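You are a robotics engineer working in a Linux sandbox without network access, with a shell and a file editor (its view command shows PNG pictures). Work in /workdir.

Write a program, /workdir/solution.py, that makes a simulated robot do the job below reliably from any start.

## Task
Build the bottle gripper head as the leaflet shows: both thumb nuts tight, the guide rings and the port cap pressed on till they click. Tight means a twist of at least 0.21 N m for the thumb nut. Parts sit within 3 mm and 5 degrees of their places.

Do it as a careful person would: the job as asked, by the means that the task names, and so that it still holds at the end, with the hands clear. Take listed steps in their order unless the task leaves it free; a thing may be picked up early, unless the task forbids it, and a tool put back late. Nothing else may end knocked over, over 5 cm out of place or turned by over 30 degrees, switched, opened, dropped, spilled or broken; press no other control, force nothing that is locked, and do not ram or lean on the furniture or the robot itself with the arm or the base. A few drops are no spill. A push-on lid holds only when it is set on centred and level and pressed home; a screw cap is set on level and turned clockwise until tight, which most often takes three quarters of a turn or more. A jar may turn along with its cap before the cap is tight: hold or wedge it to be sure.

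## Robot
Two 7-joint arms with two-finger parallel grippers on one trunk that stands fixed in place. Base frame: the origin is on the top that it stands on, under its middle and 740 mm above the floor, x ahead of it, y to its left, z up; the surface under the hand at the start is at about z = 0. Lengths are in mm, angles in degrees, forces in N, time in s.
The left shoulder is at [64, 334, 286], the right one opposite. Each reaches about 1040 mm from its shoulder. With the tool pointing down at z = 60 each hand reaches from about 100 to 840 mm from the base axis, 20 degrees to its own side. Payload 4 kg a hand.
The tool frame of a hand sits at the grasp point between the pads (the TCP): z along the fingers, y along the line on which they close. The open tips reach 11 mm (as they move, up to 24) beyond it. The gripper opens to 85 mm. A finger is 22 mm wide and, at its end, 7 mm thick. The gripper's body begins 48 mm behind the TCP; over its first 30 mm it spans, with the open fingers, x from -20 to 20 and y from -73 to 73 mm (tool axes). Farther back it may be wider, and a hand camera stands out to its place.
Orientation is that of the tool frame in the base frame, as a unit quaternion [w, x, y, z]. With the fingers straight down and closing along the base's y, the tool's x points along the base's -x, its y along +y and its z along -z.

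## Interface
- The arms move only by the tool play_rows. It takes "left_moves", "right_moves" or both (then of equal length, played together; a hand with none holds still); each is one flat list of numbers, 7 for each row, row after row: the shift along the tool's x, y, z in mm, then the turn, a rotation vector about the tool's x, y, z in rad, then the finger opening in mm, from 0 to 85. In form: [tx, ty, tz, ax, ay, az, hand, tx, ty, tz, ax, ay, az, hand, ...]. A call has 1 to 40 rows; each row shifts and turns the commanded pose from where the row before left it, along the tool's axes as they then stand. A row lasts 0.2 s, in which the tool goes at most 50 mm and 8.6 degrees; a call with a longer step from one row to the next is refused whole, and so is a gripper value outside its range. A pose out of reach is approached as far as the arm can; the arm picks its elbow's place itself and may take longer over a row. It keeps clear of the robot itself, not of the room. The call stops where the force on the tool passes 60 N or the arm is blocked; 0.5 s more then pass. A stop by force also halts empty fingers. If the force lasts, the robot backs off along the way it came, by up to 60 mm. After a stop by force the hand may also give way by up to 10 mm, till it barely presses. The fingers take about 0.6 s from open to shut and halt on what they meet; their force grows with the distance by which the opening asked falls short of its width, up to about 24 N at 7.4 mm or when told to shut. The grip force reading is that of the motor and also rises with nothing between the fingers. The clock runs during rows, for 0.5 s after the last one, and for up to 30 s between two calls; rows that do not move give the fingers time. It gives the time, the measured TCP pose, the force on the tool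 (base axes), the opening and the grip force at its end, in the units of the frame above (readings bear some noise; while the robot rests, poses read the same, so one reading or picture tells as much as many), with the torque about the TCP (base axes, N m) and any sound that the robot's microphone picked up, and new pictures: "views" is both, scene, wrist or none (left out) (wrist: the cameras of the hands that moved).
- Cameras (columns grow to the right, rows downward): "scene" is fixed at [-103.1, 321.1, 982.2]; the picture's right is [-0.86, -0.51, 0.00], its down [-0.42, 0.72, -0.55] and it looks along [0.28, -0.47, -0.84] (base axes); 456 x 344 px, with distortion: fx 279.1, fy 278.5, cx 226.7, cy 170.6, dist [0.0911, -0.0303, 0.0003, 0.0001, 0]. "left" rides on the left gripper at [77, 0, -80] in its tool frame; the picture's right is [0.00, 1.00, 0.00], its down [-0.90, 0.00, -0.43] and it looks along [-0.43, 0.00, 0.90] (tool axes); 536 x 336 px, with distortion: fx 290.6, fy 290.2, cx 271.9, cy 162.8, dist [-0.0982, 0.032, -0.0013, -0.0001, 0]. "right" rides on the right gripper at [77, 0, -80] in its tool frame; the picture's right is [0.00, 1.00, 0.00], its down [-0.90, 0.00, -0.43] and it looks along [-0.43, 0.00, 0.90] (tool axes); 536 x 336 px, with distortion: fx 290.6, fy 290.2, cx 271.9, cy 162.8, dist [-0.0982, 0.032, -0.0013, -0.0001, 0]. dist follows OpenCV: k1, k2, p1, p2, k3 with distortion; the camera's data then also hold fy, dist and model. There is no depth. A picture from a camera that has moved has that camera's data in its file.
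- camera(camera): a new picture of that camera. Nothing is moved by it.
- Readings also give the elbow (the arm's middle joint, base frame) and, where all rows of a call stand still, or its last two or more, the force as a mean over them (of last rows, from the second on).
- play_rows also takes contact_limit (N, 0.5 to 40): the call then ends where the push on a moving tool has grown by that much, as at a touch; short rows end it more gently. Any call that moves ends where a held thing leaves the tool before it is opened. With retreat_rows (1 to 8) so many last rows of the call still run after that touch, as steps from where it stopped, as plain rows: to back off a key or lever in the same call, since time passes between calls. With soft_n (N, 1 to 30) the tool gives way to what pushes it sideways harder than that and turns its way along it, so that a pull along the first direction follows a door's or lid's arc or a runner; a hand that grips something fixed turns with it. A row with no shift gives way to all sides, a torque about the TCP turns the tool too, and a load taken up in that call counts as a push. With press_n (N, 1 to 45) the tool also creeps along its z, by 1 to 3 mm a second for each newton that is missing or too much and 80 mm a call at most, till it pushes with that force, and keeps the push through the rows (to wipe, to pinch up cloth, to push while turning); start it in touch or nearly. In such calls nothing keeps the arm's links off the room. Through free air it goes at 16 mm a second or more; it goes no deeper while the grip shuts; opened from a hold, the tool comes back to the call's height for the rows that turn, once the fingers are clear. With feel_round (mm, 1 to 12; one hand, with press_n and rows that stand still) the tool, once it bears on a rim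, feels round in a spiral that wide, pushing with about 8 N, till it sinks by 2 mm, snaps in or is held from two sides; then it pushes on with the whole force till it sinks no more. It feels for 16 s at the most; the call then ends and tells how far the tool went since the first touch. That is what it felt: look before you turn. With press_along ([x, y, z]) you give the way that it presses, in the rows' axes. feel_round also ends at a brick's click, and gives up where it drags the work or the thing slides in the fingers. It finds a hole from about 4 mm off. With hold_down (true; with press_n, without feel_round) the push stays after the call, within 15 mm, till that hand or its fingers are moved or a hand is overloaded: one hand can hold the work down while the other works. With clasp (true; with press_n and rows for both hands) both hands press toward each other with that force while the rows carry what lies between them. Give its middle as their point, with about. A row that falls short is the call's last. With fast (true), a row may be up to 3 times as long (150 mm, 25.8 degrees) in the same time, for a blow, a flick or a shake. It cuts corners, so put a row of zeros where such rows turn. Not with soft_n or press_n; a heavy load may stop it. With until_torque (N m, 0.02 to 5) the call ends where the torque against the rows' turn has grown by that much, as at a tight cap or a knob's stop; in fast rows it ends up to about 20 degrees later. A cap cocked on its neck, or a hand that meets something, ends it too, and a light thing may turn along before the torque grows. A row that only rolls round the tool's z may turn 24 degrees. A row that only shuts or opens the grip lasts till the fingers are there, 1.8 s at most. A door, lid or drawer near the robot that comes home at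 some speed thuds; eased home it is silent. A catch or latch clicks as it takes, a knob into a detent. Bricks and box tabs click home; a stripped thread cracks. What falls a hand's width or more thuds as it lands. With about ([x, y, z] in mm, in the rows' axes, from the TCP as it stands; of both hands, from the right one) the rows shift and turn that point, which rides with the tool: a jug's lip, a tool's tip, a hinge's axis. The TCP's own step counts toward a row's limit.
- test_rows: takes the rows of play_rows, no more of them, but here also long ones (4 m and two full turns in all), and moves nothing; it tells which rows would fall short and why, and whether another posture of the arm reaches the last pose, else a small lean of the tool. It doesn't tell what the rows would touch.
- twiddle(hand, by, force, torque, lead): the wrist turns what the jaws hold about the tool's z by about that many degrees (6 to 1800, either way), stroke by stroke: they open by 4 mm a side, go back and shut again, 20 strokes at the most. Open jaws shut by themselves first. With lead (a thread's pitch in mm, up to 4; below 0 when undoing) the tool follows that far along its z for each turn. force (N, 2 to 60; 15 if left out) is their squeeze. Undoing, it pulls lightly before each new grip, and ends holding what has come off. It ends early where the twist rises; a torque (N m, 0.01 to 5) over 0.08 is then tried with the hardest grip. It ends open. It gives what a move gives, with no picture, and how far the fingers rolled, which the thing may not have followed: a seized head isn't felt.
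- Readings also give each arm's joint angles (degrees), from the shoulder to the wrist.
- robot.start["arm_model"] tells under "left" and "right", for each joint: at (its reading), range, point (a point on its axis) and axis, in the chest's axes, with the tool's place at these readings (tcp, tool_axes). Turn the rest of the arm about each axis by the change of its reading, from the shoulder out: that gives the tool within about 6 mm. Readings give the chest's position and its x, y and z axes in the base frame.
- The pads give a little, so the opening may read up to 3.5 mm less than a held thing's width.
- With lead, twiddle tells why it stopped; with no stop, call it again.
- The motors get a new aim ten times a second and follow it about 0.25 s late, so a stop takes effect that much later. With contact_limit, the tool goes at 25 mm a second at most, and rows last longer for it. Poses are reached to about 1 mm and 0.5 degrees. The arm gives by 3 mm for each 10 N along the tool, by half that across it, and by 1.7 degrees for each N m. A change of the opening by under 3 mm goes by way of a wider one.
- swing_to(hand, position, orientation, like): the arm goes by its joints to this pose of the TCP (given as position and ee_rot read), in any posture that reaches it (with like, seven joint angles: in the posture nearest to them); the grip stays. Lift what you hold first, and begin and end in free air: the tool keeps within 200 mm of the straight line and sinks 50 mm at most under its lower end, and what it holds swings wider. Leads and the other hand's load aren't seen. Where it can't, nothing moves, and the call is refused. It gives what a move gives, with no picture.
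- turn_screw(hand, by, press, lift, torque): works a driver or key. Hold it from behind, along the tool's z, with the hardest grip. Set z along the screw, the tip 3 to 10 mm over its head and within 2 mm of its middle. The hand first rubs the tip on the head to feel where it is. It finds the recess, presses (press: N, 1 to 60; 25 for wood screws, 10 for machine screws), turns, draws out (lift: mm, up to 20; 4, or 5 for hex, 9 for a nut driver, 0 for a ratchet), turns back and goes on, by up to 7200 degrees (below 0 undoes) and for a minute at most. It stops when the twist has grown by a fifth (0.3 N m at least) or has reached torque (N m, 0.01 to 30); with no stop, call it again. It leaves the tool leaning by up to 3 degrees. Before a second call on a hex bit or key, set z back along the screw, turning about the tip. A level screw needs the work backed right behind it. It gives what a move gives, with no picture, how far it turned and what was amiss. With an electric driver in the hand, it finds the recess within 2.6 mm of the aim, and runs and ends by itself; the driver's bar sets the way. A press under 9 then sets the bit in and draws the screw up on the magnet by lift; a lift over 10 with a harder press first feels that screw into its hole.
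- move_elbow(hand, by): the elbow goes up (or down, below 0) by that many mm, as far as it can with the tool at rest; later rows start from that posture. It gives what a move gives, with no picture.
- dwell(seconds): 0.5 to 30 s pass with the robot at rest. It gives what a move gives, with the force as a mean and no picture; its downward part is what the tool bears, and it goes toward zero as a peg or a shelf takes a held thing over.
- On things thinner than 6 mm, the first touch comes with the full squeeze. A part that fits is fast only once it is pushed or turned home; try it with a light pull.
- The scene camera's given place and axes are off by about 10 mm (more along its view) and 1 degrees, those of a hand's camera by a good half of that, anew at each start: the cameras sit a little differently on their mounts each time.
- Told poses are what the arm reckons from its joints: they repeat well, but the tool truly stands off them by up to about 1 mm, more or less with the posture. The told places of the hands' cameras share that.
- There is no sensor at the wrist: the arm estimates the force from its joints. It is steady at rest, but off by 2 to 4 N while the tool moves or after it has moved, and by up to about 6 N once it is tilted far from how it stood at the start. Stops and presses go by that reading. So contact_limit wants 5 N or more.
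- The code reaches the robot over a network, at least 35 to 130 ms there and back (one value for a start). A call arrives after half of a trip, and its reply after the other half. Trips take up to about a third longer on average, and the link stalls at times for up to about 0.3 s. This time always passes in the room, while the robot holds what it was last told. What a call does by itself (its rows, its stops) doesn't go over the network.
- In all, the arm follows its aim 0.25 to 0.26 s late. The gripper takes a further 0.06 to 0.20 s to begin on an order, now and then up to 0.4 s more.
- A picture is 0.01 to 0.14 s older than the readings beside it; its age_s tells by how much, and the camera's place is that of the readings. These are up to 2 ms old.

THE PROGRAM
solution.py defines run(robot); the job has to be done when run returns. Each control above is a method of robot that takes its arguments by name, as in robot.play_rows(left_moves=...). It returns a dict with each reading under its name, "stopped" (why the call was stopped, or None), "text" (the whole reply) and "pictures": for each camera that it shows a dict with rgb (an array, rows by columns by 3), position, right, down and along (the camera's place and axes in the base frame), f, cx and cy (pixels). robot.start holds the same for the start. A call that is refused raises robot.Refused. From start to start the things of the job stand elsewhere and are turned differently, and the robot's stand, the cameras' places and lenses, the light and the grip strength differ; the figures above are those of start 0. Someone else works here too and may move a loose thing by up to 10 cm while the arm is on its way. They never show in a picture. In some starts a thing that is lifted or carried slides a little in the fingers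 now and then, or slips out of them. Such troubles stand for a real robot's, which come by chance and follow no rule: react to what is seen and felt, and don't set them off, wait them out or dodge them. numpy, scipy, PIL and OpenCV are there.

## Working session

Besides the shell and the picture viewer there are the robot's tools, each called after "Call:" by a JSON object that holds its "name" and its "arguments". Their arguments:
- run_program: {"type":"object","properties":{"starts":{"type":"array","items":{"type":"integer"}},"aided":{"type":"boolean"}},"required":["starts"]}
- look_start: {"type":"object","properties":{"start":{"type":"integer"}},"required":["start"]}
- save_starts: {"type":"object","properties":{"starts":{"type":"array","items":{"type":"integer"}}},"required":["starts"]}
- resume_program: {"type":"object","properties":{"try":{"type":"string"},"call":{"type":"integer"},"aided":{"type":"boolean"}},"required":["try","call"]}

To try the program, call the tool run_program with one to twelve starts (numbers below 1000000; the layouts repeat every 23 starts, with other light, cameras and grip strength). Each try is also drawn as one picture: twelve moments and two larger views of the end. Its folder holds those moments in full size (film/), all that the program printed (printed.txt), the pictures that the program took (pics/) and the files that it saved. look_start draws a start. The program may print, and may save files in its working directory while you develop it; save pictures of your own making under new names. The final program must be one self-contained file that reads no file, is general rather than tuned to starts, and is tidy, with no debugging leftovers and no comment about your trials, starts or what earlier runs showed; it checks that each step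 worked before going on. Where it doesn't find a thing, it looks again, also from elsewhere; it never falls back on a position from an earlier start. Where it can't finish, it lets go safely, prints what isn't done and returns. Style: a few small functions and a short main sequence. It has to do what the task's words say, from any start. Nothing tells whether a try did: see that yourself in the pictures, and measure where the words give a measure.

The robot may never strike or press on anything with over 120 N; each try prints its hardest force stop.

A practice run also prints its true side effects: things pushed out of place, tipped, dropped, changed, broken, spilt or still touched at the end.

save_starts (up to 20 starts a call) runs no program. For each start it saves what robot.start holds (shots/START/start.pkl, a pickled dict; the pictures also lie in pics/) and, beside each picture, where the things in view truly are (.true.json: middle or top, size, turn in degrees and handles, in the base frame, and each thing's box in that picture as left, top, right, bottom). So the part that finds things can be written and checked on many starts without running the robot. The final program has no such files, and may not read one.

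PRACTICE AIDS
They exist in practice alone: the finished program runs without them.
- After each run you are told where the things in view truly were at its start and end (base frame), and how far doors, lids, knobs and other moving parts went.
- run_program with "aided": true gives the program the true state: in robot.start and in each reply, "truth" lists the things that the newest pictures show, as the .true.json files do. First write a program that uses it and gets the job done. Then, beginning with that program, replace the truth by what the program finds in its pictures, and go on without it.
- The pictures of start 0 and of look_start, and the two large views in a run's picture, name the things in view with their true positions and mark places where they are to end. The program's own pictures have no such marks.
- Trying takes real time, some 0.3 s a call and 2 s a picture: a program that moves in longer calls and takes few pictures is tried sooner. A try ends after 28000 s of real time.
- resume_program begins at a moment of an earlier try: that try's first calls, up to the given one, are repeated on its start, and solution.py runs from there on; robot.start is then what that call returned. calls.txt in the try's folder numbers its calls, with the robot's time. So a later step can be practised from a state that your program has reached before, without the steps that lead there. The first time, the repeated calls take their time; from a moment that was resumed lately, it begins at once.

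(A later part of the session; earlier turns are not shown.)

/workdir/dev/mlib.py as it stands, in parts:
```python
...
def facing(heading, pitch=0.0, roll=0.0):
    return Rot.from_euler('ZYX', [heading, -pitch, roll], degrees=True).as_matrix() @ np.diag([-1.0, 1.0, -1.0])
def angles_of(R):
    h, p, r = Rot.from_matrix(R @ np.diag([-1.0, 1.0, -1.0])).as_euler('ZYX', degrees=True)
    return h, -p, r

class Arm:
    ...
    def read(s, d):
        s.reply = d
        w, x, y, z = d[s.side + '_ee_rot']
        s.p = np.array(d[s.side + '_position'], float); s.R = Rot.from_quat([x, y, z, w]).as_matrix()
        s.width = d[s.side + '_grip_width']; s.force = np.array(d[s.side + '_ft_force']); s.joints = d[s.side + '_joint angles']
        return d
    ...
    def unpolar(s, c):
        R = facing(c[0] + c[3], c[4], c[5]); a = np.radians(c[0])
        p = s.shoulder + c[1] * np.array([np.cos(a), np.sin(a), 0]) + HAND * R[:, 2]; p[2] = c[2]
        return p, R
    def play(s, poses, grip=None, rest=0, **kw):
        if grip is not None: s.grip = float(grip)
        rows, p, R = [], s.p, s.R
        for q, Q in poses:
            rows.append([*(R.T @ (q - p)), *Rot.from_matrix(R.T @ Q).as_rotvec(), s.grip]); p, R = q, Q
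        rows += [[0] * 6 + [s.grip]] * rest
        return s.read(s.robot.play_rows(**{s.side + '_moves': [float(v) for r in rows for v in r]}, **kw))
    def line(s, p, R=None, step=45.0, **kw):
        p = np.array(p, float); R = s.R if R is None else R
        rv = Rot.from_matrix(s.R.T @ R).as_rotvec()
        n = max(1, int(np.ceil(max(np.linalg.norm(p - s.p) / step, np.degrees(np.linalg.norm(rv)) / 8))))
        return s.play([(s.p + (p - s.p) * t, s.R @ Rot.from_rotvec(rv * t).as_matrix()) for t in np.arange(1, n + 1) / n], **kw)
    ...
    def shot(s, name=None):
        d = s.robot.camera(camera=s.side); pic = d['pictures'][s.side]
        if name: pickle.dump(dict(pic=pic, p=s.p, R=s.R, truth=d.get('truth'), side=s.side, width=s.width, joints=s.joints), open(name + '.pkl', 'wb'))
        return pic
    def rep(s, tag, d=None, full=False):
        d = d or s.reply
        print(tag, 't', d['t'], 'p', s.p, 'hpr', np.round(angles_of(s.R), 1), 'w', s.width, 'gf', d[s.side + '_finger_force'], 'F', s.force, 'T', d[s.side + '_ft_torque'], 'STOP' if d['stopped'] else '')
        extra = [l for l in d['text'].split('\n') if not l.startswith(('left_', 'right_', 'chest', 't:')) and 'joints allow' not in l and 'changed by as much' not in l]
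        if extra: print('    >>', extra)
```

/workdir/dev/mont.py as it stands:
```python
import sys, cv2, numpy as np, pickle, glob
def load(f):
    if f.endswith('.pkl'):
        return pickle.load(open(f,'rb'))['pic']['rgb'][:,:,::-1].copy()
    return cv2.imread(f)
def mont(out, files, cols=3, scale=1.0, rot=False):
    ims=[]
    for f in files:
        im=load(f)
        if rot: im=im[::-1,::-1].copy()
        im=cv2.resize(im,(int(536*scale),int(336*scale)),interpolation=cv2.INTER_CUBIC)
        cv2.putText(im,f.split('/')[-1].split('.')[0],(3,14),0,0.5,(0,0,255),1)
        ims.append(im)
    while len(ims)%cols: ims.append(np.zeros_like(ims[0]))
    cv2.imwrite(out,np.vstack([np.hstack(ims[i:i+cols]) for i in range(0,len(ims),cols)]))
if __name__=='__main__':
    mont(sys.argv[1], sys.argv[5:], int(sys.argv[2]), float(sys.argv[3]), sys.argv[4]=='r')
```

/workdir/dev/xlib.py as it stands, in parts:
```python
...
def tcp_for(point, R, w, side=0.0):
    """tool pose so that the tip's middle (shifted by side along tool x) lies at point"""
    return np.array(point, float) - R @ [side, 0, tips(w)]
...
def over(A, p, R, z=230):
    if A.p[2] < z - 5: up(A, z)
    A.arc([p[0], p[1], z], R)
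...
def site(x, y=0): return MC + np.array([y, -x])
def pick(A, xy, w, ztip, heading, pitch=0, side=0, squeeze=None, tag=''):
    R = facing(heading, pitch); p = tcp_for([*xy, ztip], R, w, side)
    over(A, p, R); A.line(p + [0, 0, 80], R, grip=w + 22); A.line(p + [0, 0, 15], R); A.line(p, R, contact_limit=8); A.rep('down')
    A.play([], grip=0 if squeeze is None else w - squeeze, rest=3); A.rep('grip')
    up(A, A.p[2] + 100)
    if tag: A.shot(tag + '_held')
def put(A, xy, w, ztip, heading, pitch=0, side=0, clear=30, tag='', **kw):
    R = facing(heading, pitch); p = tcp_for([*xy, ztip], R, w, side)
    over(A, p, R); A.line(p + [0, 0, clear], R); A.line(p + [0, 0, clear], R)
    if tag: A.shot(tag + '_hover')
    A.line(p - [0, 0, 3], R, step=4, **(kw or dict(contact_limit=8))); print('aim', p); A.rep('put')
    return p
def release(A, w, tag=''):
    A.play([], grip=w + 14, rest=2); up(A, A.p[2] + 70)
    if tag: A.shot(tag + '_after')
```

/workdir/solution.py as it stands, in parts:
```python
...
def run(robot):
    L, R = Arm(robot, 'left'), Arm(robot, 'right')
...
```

Call:
{"name": "run_program", "arguments": {"starts": [3]}}

```text
start 3: the program ran to its end; ended at 89 s after 55 calls; force stops 0; side effects: none; picture: runs/009_start3/film.png
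truly, at the start (base frame, mm): buffer ring middle [180.0, 265.0, 4.0], turned 107.0 degrees; gripper bell middle [172.0, -55.0, 35.0], turned -14.0 degrees; rubber liner middle [18.0, -476.0, 26.0], turned -127.0 degrees; buffer ring middle [179.0, 398.0, 4.0], turned 176.0 degrees; gripper bell middle [209.0, 157.0, 35.0], turned -178.0 degrees; rubber liner middle [378.0, -212.0, 26.0], turned -90.0 degrees; buffer ring middle [323.0, -39.0, 4.0], turned 70.0 degrees; gripper bell middle [64.0, 115.0, 35.0], turned 53.0 degrees; rubber liner middle [373.0, -494.0, 26.0], turned 148.0 degrees; clamp plate middle [404.0, 22.0, 17.0], turned -91.0 degrees; guide ring middle [217.0, -579.0, 10.0], turned -96.0 degrees; guide ring middle [257.0, -305.0, 10.0], turned -104.0 degrees; thumb nut middle [192.0, -419.0, 14.0], turned 143.0 degrees; thumb nut middle [304.0, -471.0, 14.0], turned -156.0 degrees; port cap middle [416.0, -347.0, 12.0], turned 169.0 degrees; leaflet middle [555.0, -15.0, 133.0], turned -88.0 degrees
truly, at the end (base frame, mm): buffer ring middle [265.0, -100.0, 49.0], turned 76.0 degrees; gripper bell middle [172.0, -55.0, 35.0], turned -14.0 degrees; rubber liner middle [18.0, -476.0, 26.0], turned -127.0 degrees; buffer ring middle [265.0, -17.0, 49.0], turned 87.0 degrees; gripper bell middle [209.0, 157.0, 35.0], turned -178.0 degrees; rubber liner middle [378.0, -212.0, 26.0], turned -90.0 degrees; buffer ring middle [265.0, -183.0, 49.0], turned 71.0 degrees; gripper bell middle [64.0, 115.0, 35.0], turned 53.0 degrees; rubber liner middle [373.0, -494.0, 26.0], turned 148.0 degrees; clamp plate middle [404.0, 22.0, 17.0], turned -91.0 degrees; guide ring middle [117.0, -239.0, 10.0], turned -169.0 degrees; guide ring middle [217.0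, -579.0, 10.0], turned -96.0 degrees; guide ring middle [257.0, -305.0, 10.0], turned -104.0 degrees; thumb nut middle [192.0, -419.0, 14.0], turned 143.0 degrees; thumb nut middle [304.0, -471.0, 14.0], turned -156.0 degrees; port cap middle [416.0, -347.0, 12.0], turned 169.0 degrees
down t 26.5 p [322.8 -39.8  24.7] hpr [-179.9   -0.1   -0.1] w 62.4 gf 0.1 F [-0.4 -1.3 -2.4] T [0.05, -0.05, 0.03] q [ 34  40 -19 117  26  28 -72] stop None
grip t 27.9 p [322.8 -39.7  24.7] hpr [-179.9   -0.1   -0.1] w 38.4 gf 41.0 F [-0.1 -2.2 -1.6] T [0.21, -0.02, 0.06] q [ 34  40 -19 117  26  28 -72] stop None
aim [ 264.8 -183.1   69.6]
put t 36.5 p [ 264.9 -182.9   69.8] hpr [-179.9    0.     0.1] w 38.4 gf 41.1 F [ 1.6 -0.9  1.3] T [0.2, 0.16, -0.04] q [ 21  23 -18 140  21  20 -58] stop stopped in row 9 (right hand): the force on the tool changed by as much as was asked; the commanded pose now lies on the row's line, as far along as the tool got
    >> ["stopped in row 9 (right hand): the force on the tool changed by as much as was asked; the commanded pose now lies on the row's line, as far along as the tool got"]
down t 48.1 p [192.9 258.5  21.9] hpr [152.3  23.8  -0.4] w 62.4 gf 0.1 F [-0.1 -0.3 -1.2] T [0.11, 0.08, 0.14] q [ 18  39 -13 139  16  28 -19] stop None
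grip t 49.9 p [193.6 258.1  25.1] hpr [151.9  24.    0.1] w 38.4 gf 40.2 F [ 0.1 -2.1  8.2] T [0.14, 0.04, -0.17] q [ 17  38 -14 138  16  30 -18] stop None
aim [ 272.2 -113.5   67.1]
put t 60.5 p [ 271.8 -113.5   70.3] hpr [119.9  23.9  -0. ] w 38.4 gf 41.0 F [-0.7 -0.6  1.1] T [0.23, -0.07, 0.08] q [ 51  60 -28  65  20  84 -18] stop stopped in row 9 (left hand): the force on the tool changed by as much as was asked; the commanded pose now lies on the row's line, as far along as the tool got
    >> ["stopped in row 9 (left hand): the force on the tool changed by as much as was asked; the commanded pose now lies on the row's line, as far along as the tool got"]
down t 72.7 p [192.3 405.7  22.1] hpr [-149.9   24.     0.1] w 62.0 gf 0.1 F [-0.2  0.  -0.6] T [-0.09, -0.07, 0.08] q [-31  38  -1 138   1  28  -1] stop None
grip t 74.3 p [192.9 406.4  25.2] hpr [-150.    23.9    0.1] w 38.0 gf 41.3 F [-0.6  0.9  8.1] T [0.04, 0.06, -0.12] q [-31  37  -1 138   1  28  -1] stop None
aim [272.2 -31.   67.1]
put t 86.2 p [273.2 -31.3  70.4] hpr [120.3  24.1  -0. ] w 38.0 gf 40.4 F [ 1.4 -0.3  0.7] T [0.06, 0.11, 0.22] q [ 43  53 -30  83  21  75 -18] stop stopped in row 9 (left hand): the force on the tool changed by as much as was asked; the commanded pose now lies on the row's line, as far along as the tool got
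    >> ["stopped in row 9 (left hand): the force on the tool changed by as much as was asked; the commanded pose now lies on the row's line, as far along as the tool got"]
```

```bash
cd /workdir && python3 - <<'E'
s=open('dev/mlib.py').read()
s=s.replace("""'q', np.round(s.joints).astype(int), 'stop', d['stopped'])""","""'STOP' if d['stopped'] else '')""")
s=s.replace("""and 'joints allow' not in l]""","""and 'joints allow' not in l and 'changed by as much' not in l]""")
open('dev/mlib.py','w').write(s)
E
cat > dev/x2.py <<'E'
def run(robot):
    L, R = Arm(robot, 'left'), Arm(robot, 'right')
    over(L, *L.unpolar([20, 330, 350, 180, 0, 0]))
    for i, (xy, s, h) in enumerate([((172, -55), 82.5, 200), ((209, 157), 0, 240), ((64, 115), -82.5, 270)]):
        pick(R, xy, 44, 42, h, tag=f'bell{i}'); put(R, site(s), 44, 42 + 53, 270, clear=25, tag=f'bell{i}'); release(R, 44, f'bell{i}')
    pick(R, (404, 22), 58, 13, 269, tag='plate')
    Q = facing(270); p = tcp_for([*site(0), 58.5], Q, 58)
    over(R, p, Q); R.line(p + [0, 0, 75], Q); R.line(p + [0, 0, 75], Q); R.shot('plate_hover')
E
cat dev/mlib.py dev/xlib.py dev/x2.py > solution.py
```

```text
(no output)
```

Call:
{"name": "resume_program", "arguments": {"try": "009_start3", "call": 55}}

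```text
start 3: the program ran to its end; ended at 166 s after 65 calls; force stops 0; side effects: head plate is still touched; picture: runs/010_start3/film.png
truly, at the start (base frame, mm): buffer ring middle [180.0, 265.0, 4.0], turned 107.0 degrees; gripper bell middle [172.0, -55.0, 35.0], turned -14.0 degrees; rubber liner middle [18.0, -476.0, 26.0], turned -127.0 degrees; buffer ring middle [179.0, 398.0, 4.0], turned 176.0 degrees; gripper bell middle [209.0, 157.0, 35.0], turned -178.0 degrees; rubber liner middle [378.0, -212.0, 26.0], turned -90.0 degrees; buffer ring middle [323.0, -39.0, 4.0], turned 70.0 degrees; gripper bell middle [64.0, 115.0, 35.0], turned 53.0 degrees; rubber liner middle [373.0, -494.0, 26.0], turned 148.0 degrees; clamp plate middle [404.0, 22.0, 17.0], turned -91.0 degrees; guide ring middle [217.0, -579.0, 10.0], turned -96.0 degrees; guide ring middle [257.0, -305.0, 10.0], turned -104.0 degrees; thumb nut middle [192.0, -419.0, 14.0], turned 143.0 degrees; thumb nut middle [304.0, -471.0, 14.0], turned -156.0 degrees; port cap middle [416.0, -347.0, 12.0], turned 169.0 degrees; leaflet middle [555.0, -15.0, 133.0], turned -88.0 degrees
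truly, at the end (base frame, mm): buffer ring middle [265.0, -100.0, 49.0], turned 76.0 degrees; gripper bell middle [265.0, -183.0, 88.0], turned 56.0 degrees; rubber liner middle [18.0, -476.0, 26.0], turned -127.0 degrees; buffer ring middle [265.0, -17.0, 49.0], turned 87.0 degrees; gripper bell middle [265.0, -101.0, 88.0], turned -148.0 degrees; rubber liner middle [378.0, -212.0, 26.0], turned -90.0 degrees; gripper bell middle [266.0, -18.0, 88.0], turned 54.0 degrees; rubber liner middle [373.0, -494.0, 26.0], turned 148.0 degrees; clamp plate middle [265.0, -100.0, 137.0], turned -90.0 degrees; guide ring middle [117.0, -239.0, 10.0], turned -169.0 degrees; guide ring middle [217.0, -579.0, 10.0], turned -96.0 degrees; guide ring middle [257.0, -305.0, 10.0], turned -104.0 degrees; thumb nut middle [192.0, -419.0, 14.0], turned 143.0 degrees; thumb nut middle [304.0, -471.0, 14.0], turned -156.0 degrees; port cap middle [416.0, -347.0, 12.0], turned 169.0 degrees; leaflet middle [555.0, -15.0, 133.0], turned -88.0 degrees
down t 100.5 p [171.6 -54.3  64.9] hpr [-160.     0.1   -0. ] w 66.0 gf 0.0 F [ 1.9 -2.9 -2.1] T [0.33, 0.24, -0.02] 
grip t 102.1 p [171.6 -54.6  64.6] hpr [-160.   -0.    0.] w 44.0 gf 40.7 F [ 1.1 -2.4 -1.3] T [0.26, 0.13, -0.1] 
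aim [ 264.8 -183.1  117.5]
put t 111.5 p [ 264.9 -182.7  117.6] hpr [-89.8  -0.2  -0.1] w 44.0 gf 40.6 F [-0.5 -3.   1.8] T [0.45, -0.02, 0.06] STOP
down t 120.7 p [209.1 156.8  64.7] hpr [-120.3   -0.     0.2] w 66.4 gf 0.0 F [ 1.7 -1.2 -0.5] T [0.05, 0.25, 0.06] 
grip t 122.3 p [208.6 156.9  64.5] hpr [-120.3   -0.     0.2] w 44.4 gf 40.6 F [ 0.8 -1.7  0.7] T [0.14, 0.14, 0.05] 
aim [ 264.8 -100.6  117.5]
put t 131.1 p [ 265.2 -100.7  117.4] hpr [-90.   -0.2   0. ] w 44.4 gf 40.4 F [-0.1 -1.1  2. ] T [0.27, 0.06, -0.03] STOP
down t 139.8 p [ 64.5 115.   64.7] hpr [-90.   -0.2   0.1] w 66.4 gf 0.1 F [ 1.1 -0.7  1.4] T [0.12, 0.11, -0.11] 
grip t 141.2 p [ 64.5 115.2  64.4] hpr [-90.   -0.2   0. ] w 44.4 gf 39.8 F [ 0.9 -1.3 -0.6] T [0.12, 0.09, -0.14] 
aim [264.8 -18.1 117.5]
put t 149.9 p [264.6 -17.6 117.4] hpr [-89.7   0.2   0.4] w 44.4 gf 40.9 F [ 0.4 -3.4  0.3] T [0.3, 0.02, -0.01] STOP
down t 158.1 p [404.   22.   31.5] hpr [-91.   -0.3  -0. ] w 80.4 gf 0.1 F [ 0.3 -1.7 -1.2] T [0.22, 0.11, -0.02] 
grip t 159.7 p [404.3  21.9  33.3] hpr [-91.  -0.   0.] w 58.0 gf 40.4 F [ 1.  -1.9  2.3] T [0.0, 0.26, -0.23]
```

```bash
cd /workdir && python3 dev/mont.py view/a.png 3 1.1 n runs/009_start3/ring0_*.pkl runs/009_start3/ring1_*.pkl runs/010_start3/bell0_*.pkl runs/010_start3/bell2_hover.pkl runs/010_start3/plate_*.pkl
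```

```text
(no output)
```

View /workdir/view/a.png

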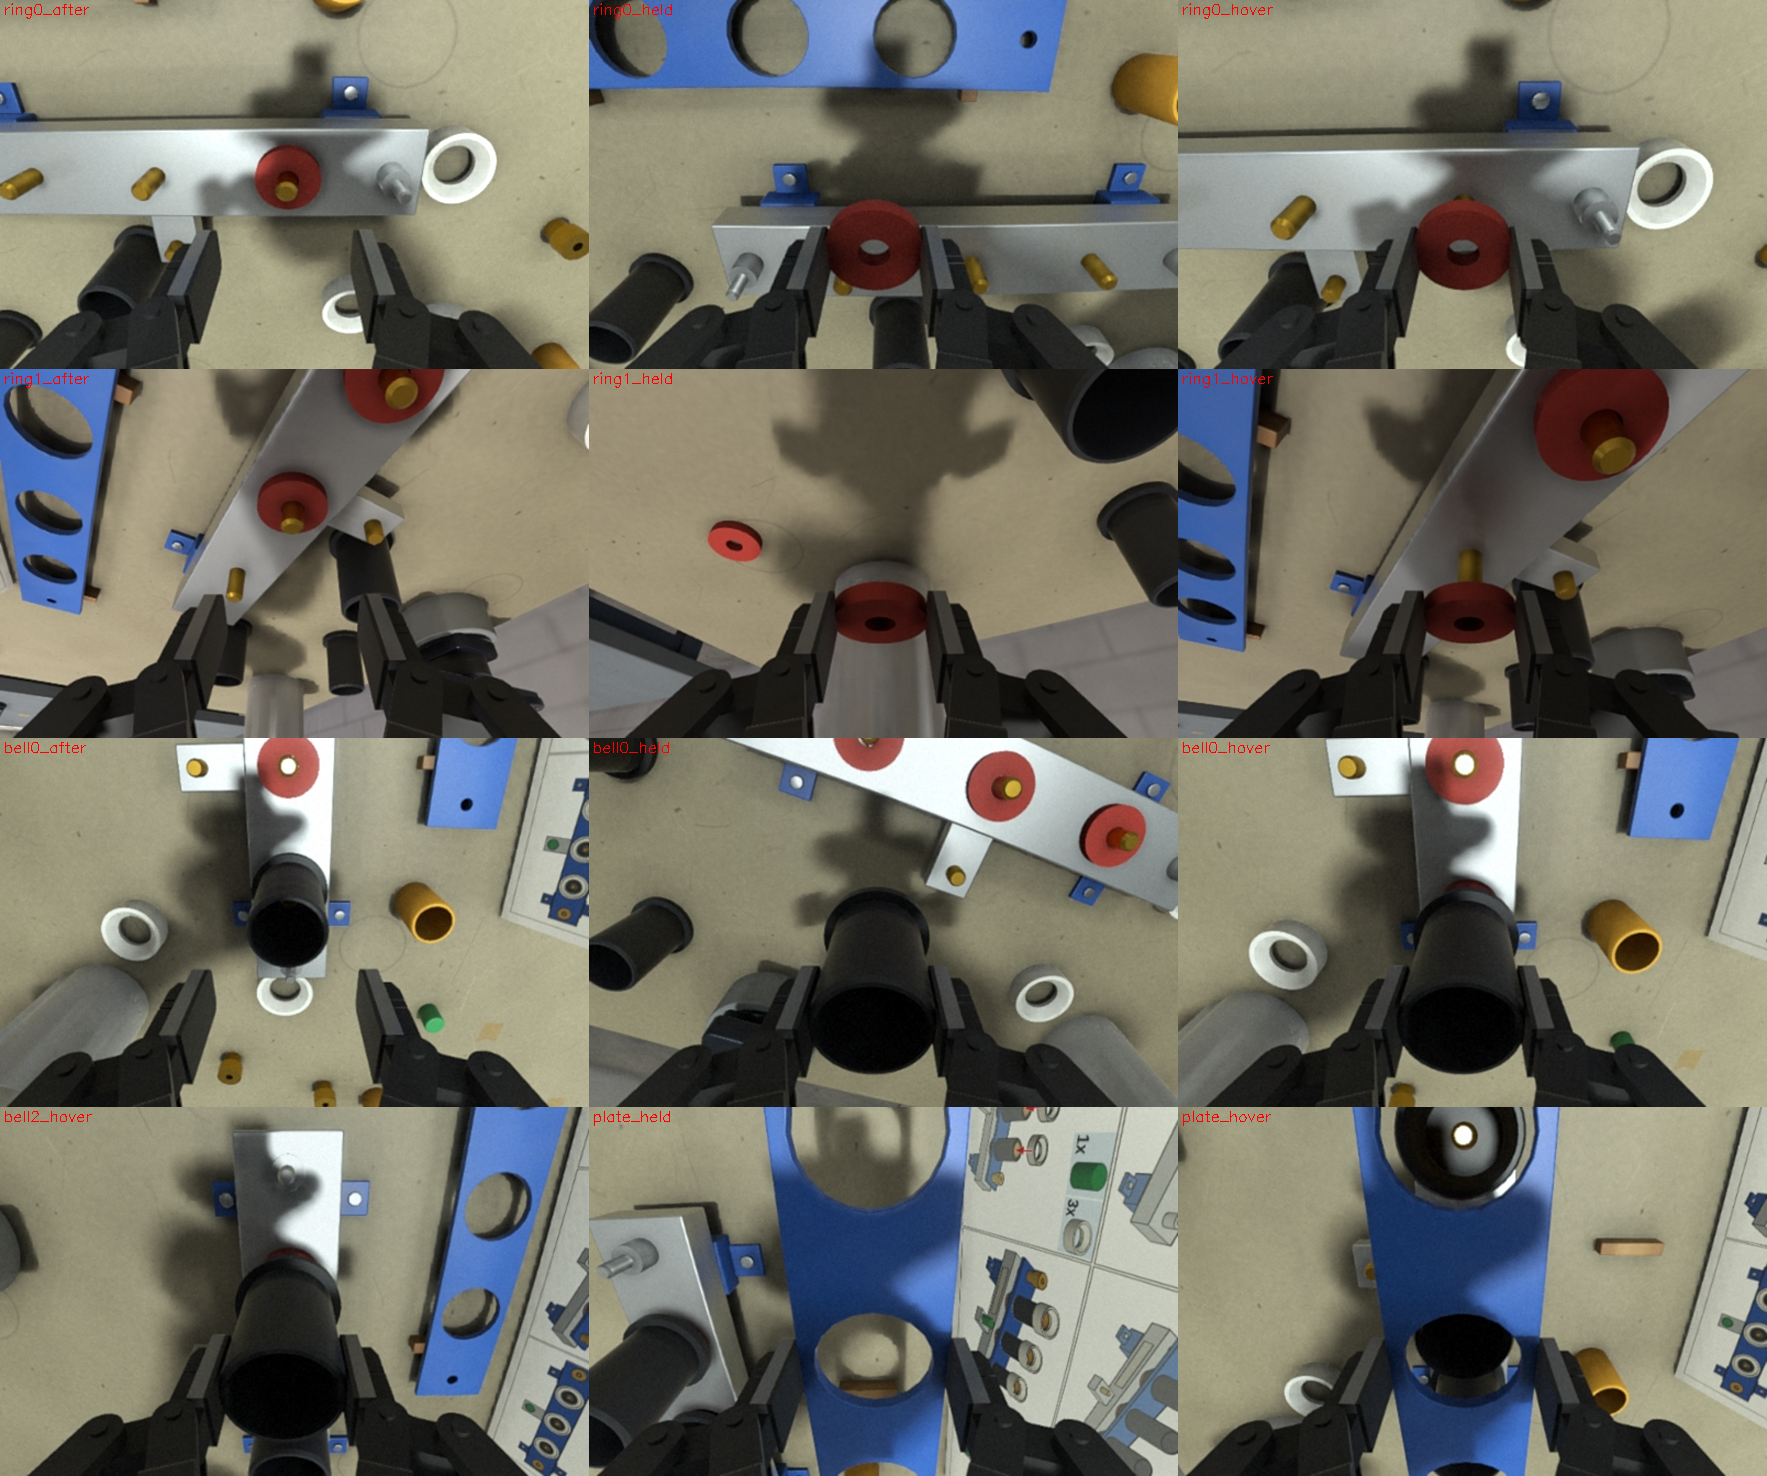

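```bash
cd /workdir && cat > dev/x3.py <<'E'
def run(robot):
    L, R = Arm(robot, 'left'), Arm(robot, 'right'); R.grip = 0
    Q = facing(270); p = tcp_for([*site(0), 58.5], Q, 58)
    R.line(p - [0, 0, 3], Q, step=4, contact_limit=10); print('aim', p); R.rep('plate'); R.shot('plate_down')
    release(R, 58, 'plate')
    pick(R, (304, -471), 28, 14, 150, tag='nut0')
    put(R, site(147), 28, 14 + 65.5, 180 + 90, clear=22, tag='nut0', contact_limit=6)
    R.shot('nut0_on')
E
cat dev/mlib.py dev/xlib.py dev/x3.py > solution.py
```

```text
(no output)
```

Call:
{"name": "resume_program", "arguments": {"try": "010_start3", "call": 120}}

```text
start 3: the program ran to its end; ended at 193 s after 20 calls; force stops 0; side effects: head nut is still touched; picture: runs/011_start3/film.png
truly, at the start (base frame, mm): buffer ring middle [180.0, 265.0, 4.0], turned 107.0 degrees; gripper bell middle [172.0, -55.0, 35.0], turned -14.0 degrees; rubber liner middle [18.0, -476.0, 26.0], turned -127.0 degrees; buffer ring middle [179.0, 398.0, 4.0], turned 176.0 degrees; gripper bell middle [209.0, 157.0, 35.0], turned -178.0 degrees; rubber liner middle [378.0, -212.0, 26.0], turned -90.0 degrees; buffer ring middle [323.0, -39.0, 4.0], turned 70.0 degrees; gripper bell middle [64.0, 115.0, 35.0], turned 53.0 degrees; rubber liner middle [373.0, -494.0, 26.0], turned 148.0 degrees; clamp plate middle [404.0, 22.0, 17.0], turned -91.0 degrees; guide ring middle [217.0, -579.0, 10.0], turned -96.0 degrees; guide ring middle [257.0, -305.0, 10.0], turned -104.0 degrees; thumb nut middle [192.0, -419.0, 14.0], turned 143.0 degrees; thumb nut middle [304.0, -471.0, 14.0], turned -156.0 degrees; port cap middle [416.0, -347.0, 12.0], turned 169.0 degrees; leaflet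 middle [555.0, -15.0, 133.0], turned -88.0 degrees
truly, at the end (base frame, mm): buffer ring middle [265.0, -100.0, 49.0], turned 76.0 degrees; gripper bell middle [265.0, -183.0, 88.0], turned 56.0 degrees; rubber liner middle [18.0, -476.0, 26.0], turned -127.0 degrees; buffer ring middle [265.0, -17.0, 49.0], turned 87.0 degrees; gripper bell middle [265.0, -100.0, 88.0], turned -148.0 degrees; rubber liner middle [378.0, -212.0, 26.0], turned -90.0 degrees; gripper bell middle [266.0, -18.0, 88.0], turned 54.0 degrees; rubber liner middle [373.0, -494.0, 26.0], turned 148.0 degrees; clamp plate middle [265.0, -101.0, 62.0], turned -90.0 degrees; guide ring middle [117.0, -239.0, 10.0], turned -169.0 degrees; guide ring middle [217.0, -579.0, 10.0], turned -96.0 degrees; guide ring middle [257.0, -305.0, 10.0], turned -104.0 degrees; thumb nut middle [192.0, -419.0, 14.0], turned 143.0 degrees; thumb nut middle [265.0, -247.0, 87.0], turned -37.0 degrees; port cap middle [416.0, -347.0, 12.0], turned 169.0 degrees; leaflet middle [555.0, -15.0, 133.0], turned -88.0 degrees
aim [ 264.8 -100.6   78.3]
plate t 170.5 p [ 265.5 -100.2   85.7] hpr [-90.2   0.2  -0.7] w 58.0 gf 41.0 F [ 0.5 -2.1 -3.9] T [0.3, 0.0, -0.15] STOP
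down t 180.8 p [ 304.  -470.9   38.9] hpr [149.9  -0.1  -0.1] w 50.4 gf 0.1 F [ 0.4 -1.5 -0.3] T [0.01, 0.05, -0.09] 
grip t 182.4 p [ 304.  -470.9   38.9] hpr [149.9  -0.1  -0.1] w 27.6 gf 41.1 F [-0.3 -2.6 -0.7] T [0.16, -0.1, -0.11] 
aim [ 264.8 -247.6  103.9]
put t 192.8 p [ 265.2 -246.8  112. ] hpr [-90.2   0.1  -0.1] w 27.6 gf 40.1 F [-0.6 -1.3 -0.8] T [0.18, -0.2, -0.09] STOP
```

```bash
cd /workdir && cat > dev/x4.py <<'E'
def run(robot):
    L, R = Arm(robot, 'left'), Arm(robot, 'right'); R.grip = 0
    R.rep('start')
    for i in range(12):
        d = R.play([(R.p, R.R @ Rot.from_euler('z', 15, degrees=True).as_matrix())], rest=1, press_n=3)
        R.rep('turn'); print([(o['centre'], o['yaw']) for o in R.robot.camera(camera='right').get('truth', []) if o['name'] == 'thumb nut' and o['centre'][2] > 40])
        if i % 3 == 2: R.shot(f'turn{i}')
        if d['stopped']: break
E
cat dev/mlib.py dev/xlib.py dev/x4.py > solution.py; tail -3 runs/011_start3/calls.txt
```

```text
138 191.1 s camera
139 192.8 s play_rows
140 192.9 s camera
```

Call:
{"name": "resume_program", "arguments": {"try": "011_start3", "call": 140, "aided": true}}

```text
start 3: the program ran to its end; ended at 209 s after 28 calls; force stops 0; side effects: head nut is still touched; picture: runs/012_start3/film.png
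truly, at the start (base frame, mm): buffer ring middle [180.0, 265.0, 4.0], turned 107.0 degrees; gripper bell middle [172.0, -55.0, 35.0], turned -14.0 degrees; rubber liner middle [18.0, -476.0, 26.0], turned -127.0 degrees; buffer ring middle [179.0, 398.0, 4.0], turned 176.0 degrees; gripper bell middle [209.0, 157.0, 35.0], turned -178.0 degrees; rubber liner middle [378.0, -212.0, 26.0], turned -90.0 degrees; buffer ring middle [323.0, -39.0, 4.0], turned 70.0 degrees; gripper bell middle [64.0, 115.0, 35.0], turned 53.0 degrees; rubber liner middle [373.0, -494.0, 26.0], turned 148.0 degrees; clamp plate middle [404.0, 22.0, 17.0], turned -91.0 degrees; guide ring middle [217.0, -579.0, 10.0], turned -96.0 degrees; guide ring middle [257.0, -305.0, 10.0], turned -104.0 degrees; thumb nut middle [192.0, -419.0, 14.0], turned 143.0 degrees; thumb nut middle [304.0, -471.0, 14.0], turned -156.0 degrees; port cap middle [416.0, -347.0, 12.0], turned 169.0 degrees; leaflet middle [555.0, -15.0, 133.0], turned -88.0 degrees
truly, at the end (base frame, mm): gripper bell middle [265.0, -183.0, 88.0], turned 56.0 degrees; rubber liner middle [18.0, -476.0, 26.0], turned -127.0 degrees; buffer ring middle [265.0, -17.0, 49.0], turned 87.0 degrees; gripper bell middle [265.0, -100.0, 88.0], turned -148.0 degrees; rubber liner middle [378.0, -212.0, 26.0], turned -90.0 degrees; gripper bell middle [266.0, -18.0, 88.0], turned 54.0 degrees; rubber liner middle [373.0, -494.0, 26.0], turned 148.0 degrees; clamp plate middle [265.0, -101.0, 62.0], turned -90.0 degrees; guide ring middle [117.0, -239.0, 10.0], turned -169.0 degrees; guide ring middle [217.0, -579.0, 10.0], turned -96.0 degrees; guide ring middle [257.0, -305.0, 10.0], turned -104.0 degrees; thumb nut middle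 [192.0, -419.0, 14.0], turned 143.0 degrees; thumb nut middle [265.0, -247.0, 86.0], turned 143.0 degrees; port cap middle [416.0, -347.0, 12.0], turned 169.0 degrees; leaflet middle [555.0, -15.0, 133.0], turned -88.0 degrees
start t 192.9 p [ 265.2 -246.8  111.9] hpr [-90.2   0.1  -0.1] w 27.6 gf 40.9 F [-0.6 -1.4 -0.6] T [0.18, -0.2, -0.09] 
    >> ['taken']
turn t 194.2 p [ 265.2 -246.9  111.8] hpr [-105.   -0.    0.] w 27.6 gf 41.0 F [1.2 0.4 2.5] T [0.29, 0.15, -0.01] 
[([265.0, -247.0, 87.0], -52.0)]
turn t 195.5 p [ 265.2 -246.9  111.8] hpr [-119.9   -0.     0. ] w 27.6 gf 41.0 F [1.3 2.1 2.7] T [-0.04, 0.12, -0.06] 
[([265.0, -247.0, 87.0], -67.0)]
turn t 196.8 p [ 265.2 -247.   111.7] hpr [-134.8   -0.1    0. ] w 27.6 gf 40.7 F [0.6 2.  1. ] T [0.19, -0.02, -0.02] 
[([265.0, -247.0, 87.0], -82.0)]
turn t 198.2 p [ 265.2 -247.   111.7] hpr [-150.    -0.1    0. ] w 27.6 gf 40.5 F [-0.2  1.9  3.5] T [0.07, -0.18, -0.05] 
[([265.0, -247.0, 87.0], -97.0)]
turn t 199.4 p [ 265.2 -247.   111.6] hpr [-164.9   -0.1    0.1] w 27.6 gf 40.7 F [0.6 0.5 2.8] T [0.16, -0.07, -0.02] 
[([265.0, -247.0, 87.0], -112.0)]
turn t 200.7 p [ 265.2 -247.   111.6] hpr [179.8  -0.1   0.1] w 27.6 gf 40.8 F [ 2.6  1.3 -0.3] T [0.19, 0.18, -0.02] 
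[([265.0, -247.0, 87.0], -127.0)]
turn t 202.1 p [ 265.2 -247.   111.5] hpr [165.1  -0.1   0.1] w 27.6 gf 40.5 F [-0.4  1.7  2.9] T [0.19, -0.16, 0.01] 
[([265.0, -247.0, 87.0], -142.0)]
turn t 203.4 p [ 265.2 -247.   111.5] hpr [150.   -0.1   0.1] w 27.6 gf 41.0 F [1.1 1.2 2. ] T [0.11, 0.17, -0.09] 
[([265.0, -247.0, 86.0], -157.0)]
turn t 204.7 p [ 265.2 -247.1  111.4] hpr [135.1  -0.    0.1] w 27.6 gf 41.4 F [1.8 2.2 1.9] T [-0.08, 0.28, 0.01] 
[([265.0, -247.0, 86.0], -172.0)]
turn t 206.1 p [ 265.3 -247.1  111.4] hpr [120.2  -0.    0.3] w 27.6 gf 40.6 F [0.5 1.5 2.4] T [0.19, 0.03, 0.03] 
[([265.0, -247.0, 86.0], 173.0)]
turn t 207.4 p [ 265.  -247.1  111.1] hpr [105.   -0.2   0.1] w 27.6 gf 40.3 F [1.4 2.4 3.5] T [0.05, 0.16, -0.07] 
[([265.0, -247.0, 86.0], 158.0)]
turn t 208.7 p [ 265.  -247.1  111. ] hpr [90.  -0.1  0.1] w 27.6 gf 41.0 F [1.5 1.6 2.4] T [0.13, 0.18, -0.04] 
[([265.0, -247.0, 86.0], 143.0)]
```

```bash
cd /workdir && cat > dev/x5.py <<'E'
def run(robot):
    L, R = Arm(robot, 'left'), Arm(robot, 'right'); R.grip = 0
    R.line(R.p, facing(180))
    for i in range(5):
        d = R.read(robot.twiddle(hand='right', by=1800, force=15, torque=0.3, lead=1.25))
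        R.rep('tw'); print({k: v for k, v in d.items() if not k.startswith(('left', 'right', 'chest', 'text', 'pict', 'truth'))})
        print([(o['centre'], o['yaw']) for o in R.robot.camera(camera='right').get('truth', []) if o['name'] == 'thumb nut' and o['centre'][2] > 40])
        if 'twist' in d['text'] and 'ris' in d['text'] or d['stopped']: break
E
cat dev/mlib.py dev/xlib.py dev/x5.py > solution.py; tail -1 runs/012_start3/calls.txt
```

```text
168 208.9 s camera
```

Call:
{"name": "resume_program", "arguments": {"try": "011_start3", "call": 140, "aided": true}}

```text
start 3: the program ran to its end; ended at 371 s after 7 calls; force stops 0; side effects: none; picture: runs/013_start3/film.png
truly, at the start (base frame, mm): buffer ring middle [180.0, 265.0, 4.0], turned 107.0 degrees; gripper bell middle [172.0, -55.0, 35.0], turned -14.0 degrees; rubber liner middle [18.0, -476.0, 26.0], turned -127.0 degrees; buffer ring middle [179.0, 398.0, 4.0], turned 176.0 degrees; gripper bell middle [209.0, 157.0, 35.0], turned -178.0 degrees; rubber liner middle [378.0, -212.0, 26.0], turned -90.0 degrees; buffer ring middle [323.0, -39.0, 4.0], turned 70.0 degrees; gripper bell middle [64.0, 115.0, 35.0], turned 53.0 degrees; rubber liner middle [373.0, -494.0, 26.0], turned 148.0 degrees; clamp plate middle [404.0, 22.0, 17.0], turned -91.0 degrees; guide ring middle [217.0, -579.0, 10.0], turned -96.0 degrees; guide ring middle [257.0, -305.0, 10.0], turned -104.0 degrees; thumb nut middle [192.0, -419.0, 14.0], turned 143.0 degrees; thumb nut middle [304.0, -471.0, 14.0], turned -156.0 degrees; port cap middle [416.0, -347.0, 12.0], turned 169.0 degrees; leaflet middle [555.0, -15.0, 133.0], turned -88.0 degrees
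truly, at the end (base frame, mm): gripper bell middle [265.0, -183.0, 88.0], turned 56.0 degrees; rubber liner middle [18.0, -476.0, 26.0], turned -127.0 degrees; gripper bell middle [265.0, -100.0, 88.0], turned -148.0 degrees; rubber liner middle [378.0, -212.0, 26.0], turned -90.0 degrees; gripper bell middle [266.0, -18.0, 88.0], turned 54.0 degrees; rubber liner middle [373.0, -494.0, 26.0], turned 148.0 degrees; clamp plate middle [265.0, -101.0, 62.0], turned -90.0 degrees; guide ring middle [117.0, -239.0, 10.0], turned -169.0 degrees; guide ring middle [217.0, -579.0, 10.0], turned -96.0 degrees; guide ring middle [257.0, -305.0, 10.0], turned -104.0 degrees; thumb nut middle [192.0, -419.0, 14.0], turned 143.0 degrees; thumb nut middle [265.0, -247.0, 79.0], turned -59.0 degrees; port cap middle [416.0, -347.0, 12.0], turned 169.0 degrees; dust mask middle [580.0, 420.0, 32.0], turned -96.0 degrees; leaflet middle [555.0, -15.0, 133.0], turned -88.0 degrees
tw t 262.1 p [ 264.9 -246.7  108.6] hpr [-59.7   0.3  -0.3] w 41.6 gf 0.1 F [-0.2 -1.  -1.9] T [0.13, -0.06, -0.22] 
    >> ['fingers rolled: 960.0', 'strokes: 6']
{'stopped': None, 't': 262.1, 'fingers rolled': 960.0, 'strokes': 6}
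[([265.0, -247.0, 83.0], -11.0)]
tw t 334.0 p [ 264.8 -247.2  106.1] hpr [-60.3  -0.7   0. ] w 41.6 gf 0.0 F [ 0.7  0.  -3.3] T [-0.05, 0.05, -0.04] 
    >> ['fingers rolled: 900.0', 'strokes: 6']
{'stopped': None, 't': 334.0, 'fingers rolled': 900.0, 'strokes': 6}
[([265.0, -247.0, 80.0], 165.0)]
tw t 370.8 p [ 265.2 -247.2  105.2] hpr [137.    0.8   0.2] w 41.6 gf 0.0 F [-1.3 -1.2 -1.8] T [0.15, -0.29, -0.05] STOP
    >> ['fingers rolled: 218.0', 'strokes: 4', 'stopped: the twist at the wrist rose to the torque asked for']
{'stopped': 'the twist at the wrist rose to the torque asked for', 't': 370.8, 'fingers rolled': 218.0, 'strokes': 4}
[([265.0, -247.0, 79.0], -59.0)]
```

```bash
cd /workdir && cat > dev/x6.py <<'E'
def run(robot):
    L, R = Arm(robot, 'left'), Arm(robot, 'right'); R.grip = 42
    R.line(R.p, facing(210), rest=3); R.rep('open')
    R.play([], grip=0, rest=5); R.rep('shut')
    for i in range(14):
        d = R.play([(R.p, R.R @ Rot.from_euler('z', 5, degrees=True).as_matrix())], rest=3)
        print(round(angles_of(R.R)[0], 1), d['right_ft_torque'], d.get('sound'), [(o['centre'][2], o['yaw']) for o in R.robot.camera(camera='right').get('truth', []) if o['name'] == 'thumb nut' and o['centre'][2] > 40])
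    R.rep('end')
E
cat dev/mlib.py dev/xlib.py dev/x6.py > solution.py; tail -1 runs/013_start3/calls.txt
```

```text
147 370.9 s camera
```

Call:
{"name": "resume_program", "arguments": {"try": "013_start3", "call": 147, "aided": true}}

```text
start 3: the program ran to its end; ended at 397 s after 30 calls; force stops 0; side effects: head nut is still touched; picture: runs/014_start3/film.png
truly, at the start (base frame, mm): buffer ring middle [180.0, 265.0, 4.0], turned 107.0 degrees; gripper bell middle [172.0, -55.0, 35.0], turned -14.0 degrees; rubber liner middle [18.0, -476.0, 26.0], turned -127.0 degrees; buffer ring middle [179.0, 398.0, 4.0], turned 176.0 degrees; gripper bell middle [209.0, 157.0, 35.0], turned -178.0 degrees; rubber liner middle [378.0, -212.0, 26.0], turned -90.0 degrees; buffer ring middle [323.0, -39.0, 4.0], turned 70.0 degrees; gripper bell middle [64.0, 115.0, 35.0], turned 53.0 degrees; rubber liner middle [373.0, -494.0, 26.0], turned 148.0 degrees; clamp plate middle [404.0, 22.0, 17.0], turned -91.0 degrees; guide ring middle [217.0, -579.0, 10.0], turned -96.0 degrees; guide ring middle [257.0, -305.0, 10.0], turned -104.0 degrees; thumb nut middle [192.0, -419.0, 14.0], turned 143.0 degrees; thumb nut middle [304.0, -471.0, 14.0], turned -156.0 degrees; port cap middle [416.0, -347.0, 12.0], turned 169.0 degrees; leaflet middle [555.0, -15.0, 133.0], turned -88.0 degrees
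truly, at the end (base frame, mm): gripper bell middle [265.0, -183.0, 88.0], turned 56.0 degrees; rubber liner middle [18.0, -476.0, 26.0], turned -127.0 degrees; gripper bell middle [265.0, -100.0, 88.0], turned -148.0 degrees; rubber liner middle [378.0, -212.0, 26.0], turned -90.0 degrees; gripper bell middle [266.0, -18.0, 88.0], turned 54.0 degrees; rubber liner middle [373.0, -494.0, 26.0], turned 148.0 degrees; clamp plate middle [265.0, -101.0, 62.0], turned -90.0 degrees; guide ring middle [117.0, -239.0, 10.0], turned -169.0 degrees; guide ring middle [217.0, -579.0, 10.0], turned -96.0 degrees; guide ring middle [257.0, -305.0, 10.0], turned -104.0 degrees; thumb nut middle [192.0, -419.0, 14.0], turned 143.0 degrees; thumb nut middle [265.0, -247.0, 79.0], turned -62.0 degrees; port cap middle [416.0, -347.0, 12.0], turned 169.0 degrees; dust mask middle [580.0, 420.0, 32.0], turned -96.0 degrees; leaflet middle [555.0, -15.0, 133.0], turned -88.0 degrees
open t 374.1 p [ 265.4 -247.2  105.3] hpr [-149.9   -0.1    0. ] w 41.6 gf 0.0 F [ 0.3 -1.5 -1.4] T [0.21, 0.11, -0.03] 
shut t 375.9 p [ 265.3 -247.1  105.3] hpr [-149.9   -0.1   -0.1] w 28.1 gf 40.6 F [ 0.4 -1.8 -0.9] T [0.21, 0.14, -0.27] 
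-154.7 [0.3, 0.08, -0.15] None [(79.0, -59.0)]
-160.1 [0.43, 0.21, -0.2] None [(79.0, -59.0)]
-164.7 [0.29, 0.06, 0.29] None [(79.0, -59.0)]
-169.2 [-0.09, 0.07, 0.38] None [(79.0, -61.0)]
-174.8 [0.11, 0.04, 0.32] None [(79.0, -61.0)]
-179.7 [0.23, 0.26, 0.03] None [(79.0, -61.0)]
175.0 [0.13, 0.14, 0.12] None [(79.0, -61.0)]
170.0 [0.34, 0.1, -0.06] None [(79.0, -61.0)]
165.1 [0.13, 0.0, -0.18] None [(79.0, -61.0)]
160.7 [0.19, -0.11, 0.47] None [(79.0, -62.0)]
155.4 [-0.02, 0.09, 0.38] None [(79.0, -62.0)]
150.3 [-0.29, 0.19, 0.24] None [(79.0, -62.0)]
145.3 [0.4, 0.07, -0.09] None [(79.0, -62.0)]
140.0 [0.14, 0.01, -0.01] None [(79.0, -62.0)]
end t 396.9 p [ 264.8 -246.9  105.6] hpr [140.   -0.2  -0.2] w 27.6 gf 40.8 F [ 0.3 -1.9 -1.5] T [0.14, 0.01, -0.01]
```

```bash
cd /workdir && cat > dev/x7.py <<'E'
def tr(A, name):
    print(name, [(o['centre'], o['tilt']) for o in A.robot.camera(camera=A.side).get('truth', []) if o['name'] == name and o['centre'][2] > 30])
def run(robot):
    L, R = Arm(robot, 'left'), Arm(robot, 'right'); R.grip = 42
    pick(R, (378, -212), 37, 37, 200, tag='liner0'); put(R, site(82.5), 37, 125, 180, clear=45, tag='liner0'); tr(R, 'rubber liner'); release(R, 37, 'liner0'); tr(R, 'rubber liner')
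    pick(R, (373, -494), 37, 37, 160, squeeze=4, tag='liner1'); put(R, site(0), 37, 125, 200, clear=45, tag='liner1'); tr(R, 'rubber liner'); release(R, 37, 'liner1'); tr(R, 'rubber liner')
    pick(R, (416, -347), 22, 10, 180, tag='cap'); put(R, site(0, -62), 22, 44, 180+80, clear=22, tag='cap'); tr(R, 'port cap')
    for f in (10, 15, 20, 25, 30):
        R.play([], rest=5, press_n=f); R.rep(f'press{f}'); tr(R, 'port cap')
    release(R, 22, 'cap')
    pick(R, (217, -579), 55, 8, 130, tag='guide'); put(R, site(82.5), 55, 121, 180, clear=22, tag='guide'); tr(R, 'guide ring')
    for f in (10, 15, 20, 25, 30):
        R.play([], rest=5, press_n=f); R.rep(f'press{f}'); tr(R, 'guide ring')
    release(R, 55, 'guide')
E
cat dev/mlib.py dev/xlib.py dev/x7.py > solution.py
```

```text
(no output)
```

Call:
{"name": "resume_program", "arguments": {"try": "013_start3", "call": 147, "aided": true}}

```text
start 3: the program ran to its end; ended at 478 s after 94 calls; force stops 0; side effects: none; picture: runs/015_start3/film.png
truly, at the start (base frame, mm): buffer ring middle [180.0, 265.0, 4.0], turned 107.0 degrees; gripper bell middle [172.0, -55.0, 35.0], turned -14.0 degrees; rubber liner middle [18.0, -476.0, 26.0], turned -127.0 degrees; buffer ring middle [179.0, 398.0, 4.0], turned 176.0 degrees; gripper bell middle [209.0, 157.0, 35.0], turned -178.0 degrees; rubber liner middle [378.0, -212.0, 26.0], turned -90.0 degrees; buffer ring middle [323.0, -39.0, 4.0], turned 70.0 degrees; gripper bell middle [64.0, 115.0, 35.0], turned 53.0 degrees; rubber liner middle [373.0, -494.0, 26.0], turned 148.0 degrees; clamp plate middle [404.0, 22.0, 17.0], turned -91.0 degrees; guide ring middle [217.0, -579.0, 10.0], turned -96.0 degrees; guide ring middle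 [257.0, -305.0, 10.0], turned -104.0 degrees; thumb nut middle [192.0, -419.0, 14.0], turned 143.0 degrees; thumb nut middle [304.0, -471.0, 14.0], turned -156.0 degrees; port cap middle [416.0, -347.0, 12.0], turned 169.0 degrees; leaflet middle [555.0, -15.0, 133.0], turned -88.0 degrees
truly, at the end (base frame, mm): gripper bell middle [265.0, -183.0, 88.0], turned 56.0 degrees; rubber liner middle [18.0, -476.0, 26.0], turned -127.0 degrees; gripper bell middle [265.0, -100.0, 88.0], turned -149.0 degrees; rubber liner middle [265.0, -183.0, 97.0], turned -109.0 degrees; gripper bell middle [266.0, -18.0, 88.0], turned 54.0 degrees; rubber liner middle [266.0, -101.0, 97.0], turned -173.0 degrees; clamp plate middle [265.0, -101.0, 62.0], turned -90.0 degrees; guide ring middle [117.0, -239.0, 10.0], turned -169.0 degrees; guide ring middle [265.0, -183.0, 125.0], turned -46.0 degrees; guide ring middle [257.0, -305.0, 10.0], turned -104.0 degrees; thumb nut middle [192.0, -419.0, 14.0], turned 143.0 degrees; thumb nut middle [265.0, -247.0, 79.0], turned -59.0 degrees; port cap middle [174.0, -78.0, 12.0], turned 165.0 degrees; dust mask middle [580.0, 420.0, 32.0], turned -96.0 degrees; leaflet middle [555.0, -15.0, 133.0], turned -88.0 degrees
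65.0, -101.0, 97.0], 0)]
down t 421.6 p [ 415.3 -347.1   35.1] hpr [179.7   0.   -0.1] w 44.4 gf 0.0 F [-0.4 -0.3  0.8] T [0.01, -0.16, -0.03] 
grip t 423.2 p [ 415.3 -347.1   35.2] hpr [179.7  -0.    0. ] w 21.6 gf 41.0 F [ 0.4  0.6 -0.7] T [-0.1, -0.04, -0.01] 
aim [ 202.8 -100.6   68.8]
put t 434.0 p [199.9 -99.   92. ] hpr [-99.4  -0.8   1.6] w 21.6 gf 41.2 F [-0.8 -2.2  4. ] T [0.38, -0.02, -0.09] STOP
port cap [([201.0, -98.0, 69.0], 2)]
press10 t 435.7 p [199.6 -98.7  90.2] hpr [-99.3  -0.9   2.1] w 21.6 gf 40.9 F [-3.9 -1.6  9.2] T [0.24, -0.37, 0.03] 
port cap [([201.0, -97.0, 68.0], 2)]
press15 t 437.4 p [198.6 -97.8  86.8] hpr [-99.1  -1.2   2.5] w 21.6 gf 40.3 F [-7.  -0.9 12.4] T [0.22, -0.73, 0.01] 
port cap [([200.0, -96.0, 64.0], 3)]
press20 t 439.1 p [197.8 -97.6  83.8] hpr [-99.1  -1.1   2.9] w 21.6 gf 41.4 F [-9.9 -1.4 16.5] T [0.42, -1.13, 0.09] 
port cap [([199.0, -96.0, 61.0], 3)]
press25 t 440.8 p [197.8 -97.1  82.4] hpr [-99.1  -1.3   3.2] w 21.6 gf 40.9 F [-11.6  -0.9  23.1] T [0.28, -1.07, 0.13] 
port cap [([199.0, -96.0, 60.0], 3)]
press30 t 442.5 p [197.7 -96.8  82. ] hpr [-99.2  -1.5   3.2] w 21.6 gf 40.5 F [-11.6   1.7  30. ] T [-0.05, -1.27, 0.08] 
port cap [([199.0, -95.0, 59.0], 4)]
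down t 454.7 p [ 216.9 -578.3   28.4] hpr [129.8   0.1  -0.3] w 76.8 gf 0.1 F [ 0.8 -0.6 -0.4] T [0.01, 0.09, -0.08] 
grip t 456.4 p [ 216.9 -578.2   28.6] hpr [129.8   0.1  -0.3] w 53.2 gf 40.3 F [ 1.4 -0.5 -1.1] T [-0.01, 0.12, -0.12] 
aim [ 264.8 -183.1  141.5]
put t 465.5 p [ 264.2 -183.2  144. ] hpr [179.9   0.3  -0.1] w 53.2 gf 40.3 F [ 1.4 -1.2 -0.7] T [0.21, 0.34, -0.09] STOP
    >> ['heard: snap']
guide ring [([265.0, -183.0, 125.0], 0)]
press10 t 467.2 p [ 264.6 -183.   143.9] hpr [179.9   0.5   0. ] w 53.2 gf 40.8 F [ 0.  -1.9  8.9] T [0.17, 0.48, -0.1] 
guide ring [([266.0, -183.0, 125.0], 0)]
press15 t 468.9 p [ 264.7 -182.9  143.9] hpr [179.9   0.5   0. ] w 53.2 gf 40.8 F [-0.9 -1.9 12.5] T [0.08, 0.47, -0.11] 
guide ring [([266.0, -183.0, 125.0], 0)]
press20 t 470.6 p [ 264.8 -182.7  143.8] hpr [179.9   0.5   0. ] w 53.2 gf 41.0 F [-3.1 -1.9 19. ] T [0.03, 0.39, -0.12] 
guide ring [([266.0, -183.0, 125.0], 0)]
press25 t 472.3 p [ 265.  -182.6  143.8] hpr [179.9   0.6  -0.1] w 53.2 gf 40.7 F [-4.2 -1.7 25.4] T [-0.03, 0.4, -0.08] 
guide ring [([266.0, -183.0, 125.0], 0)]
press30 t 474.0 p [ 265.1 -182.4  143.7] hpr [180.    0.5   0. ] w 53.2 gf 40.8 F [-6.4 -2.  29.2] T [0.08, 0.25, -0.13] 
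guide ring [([266.0, -182.0, 125.0], 1)]
```

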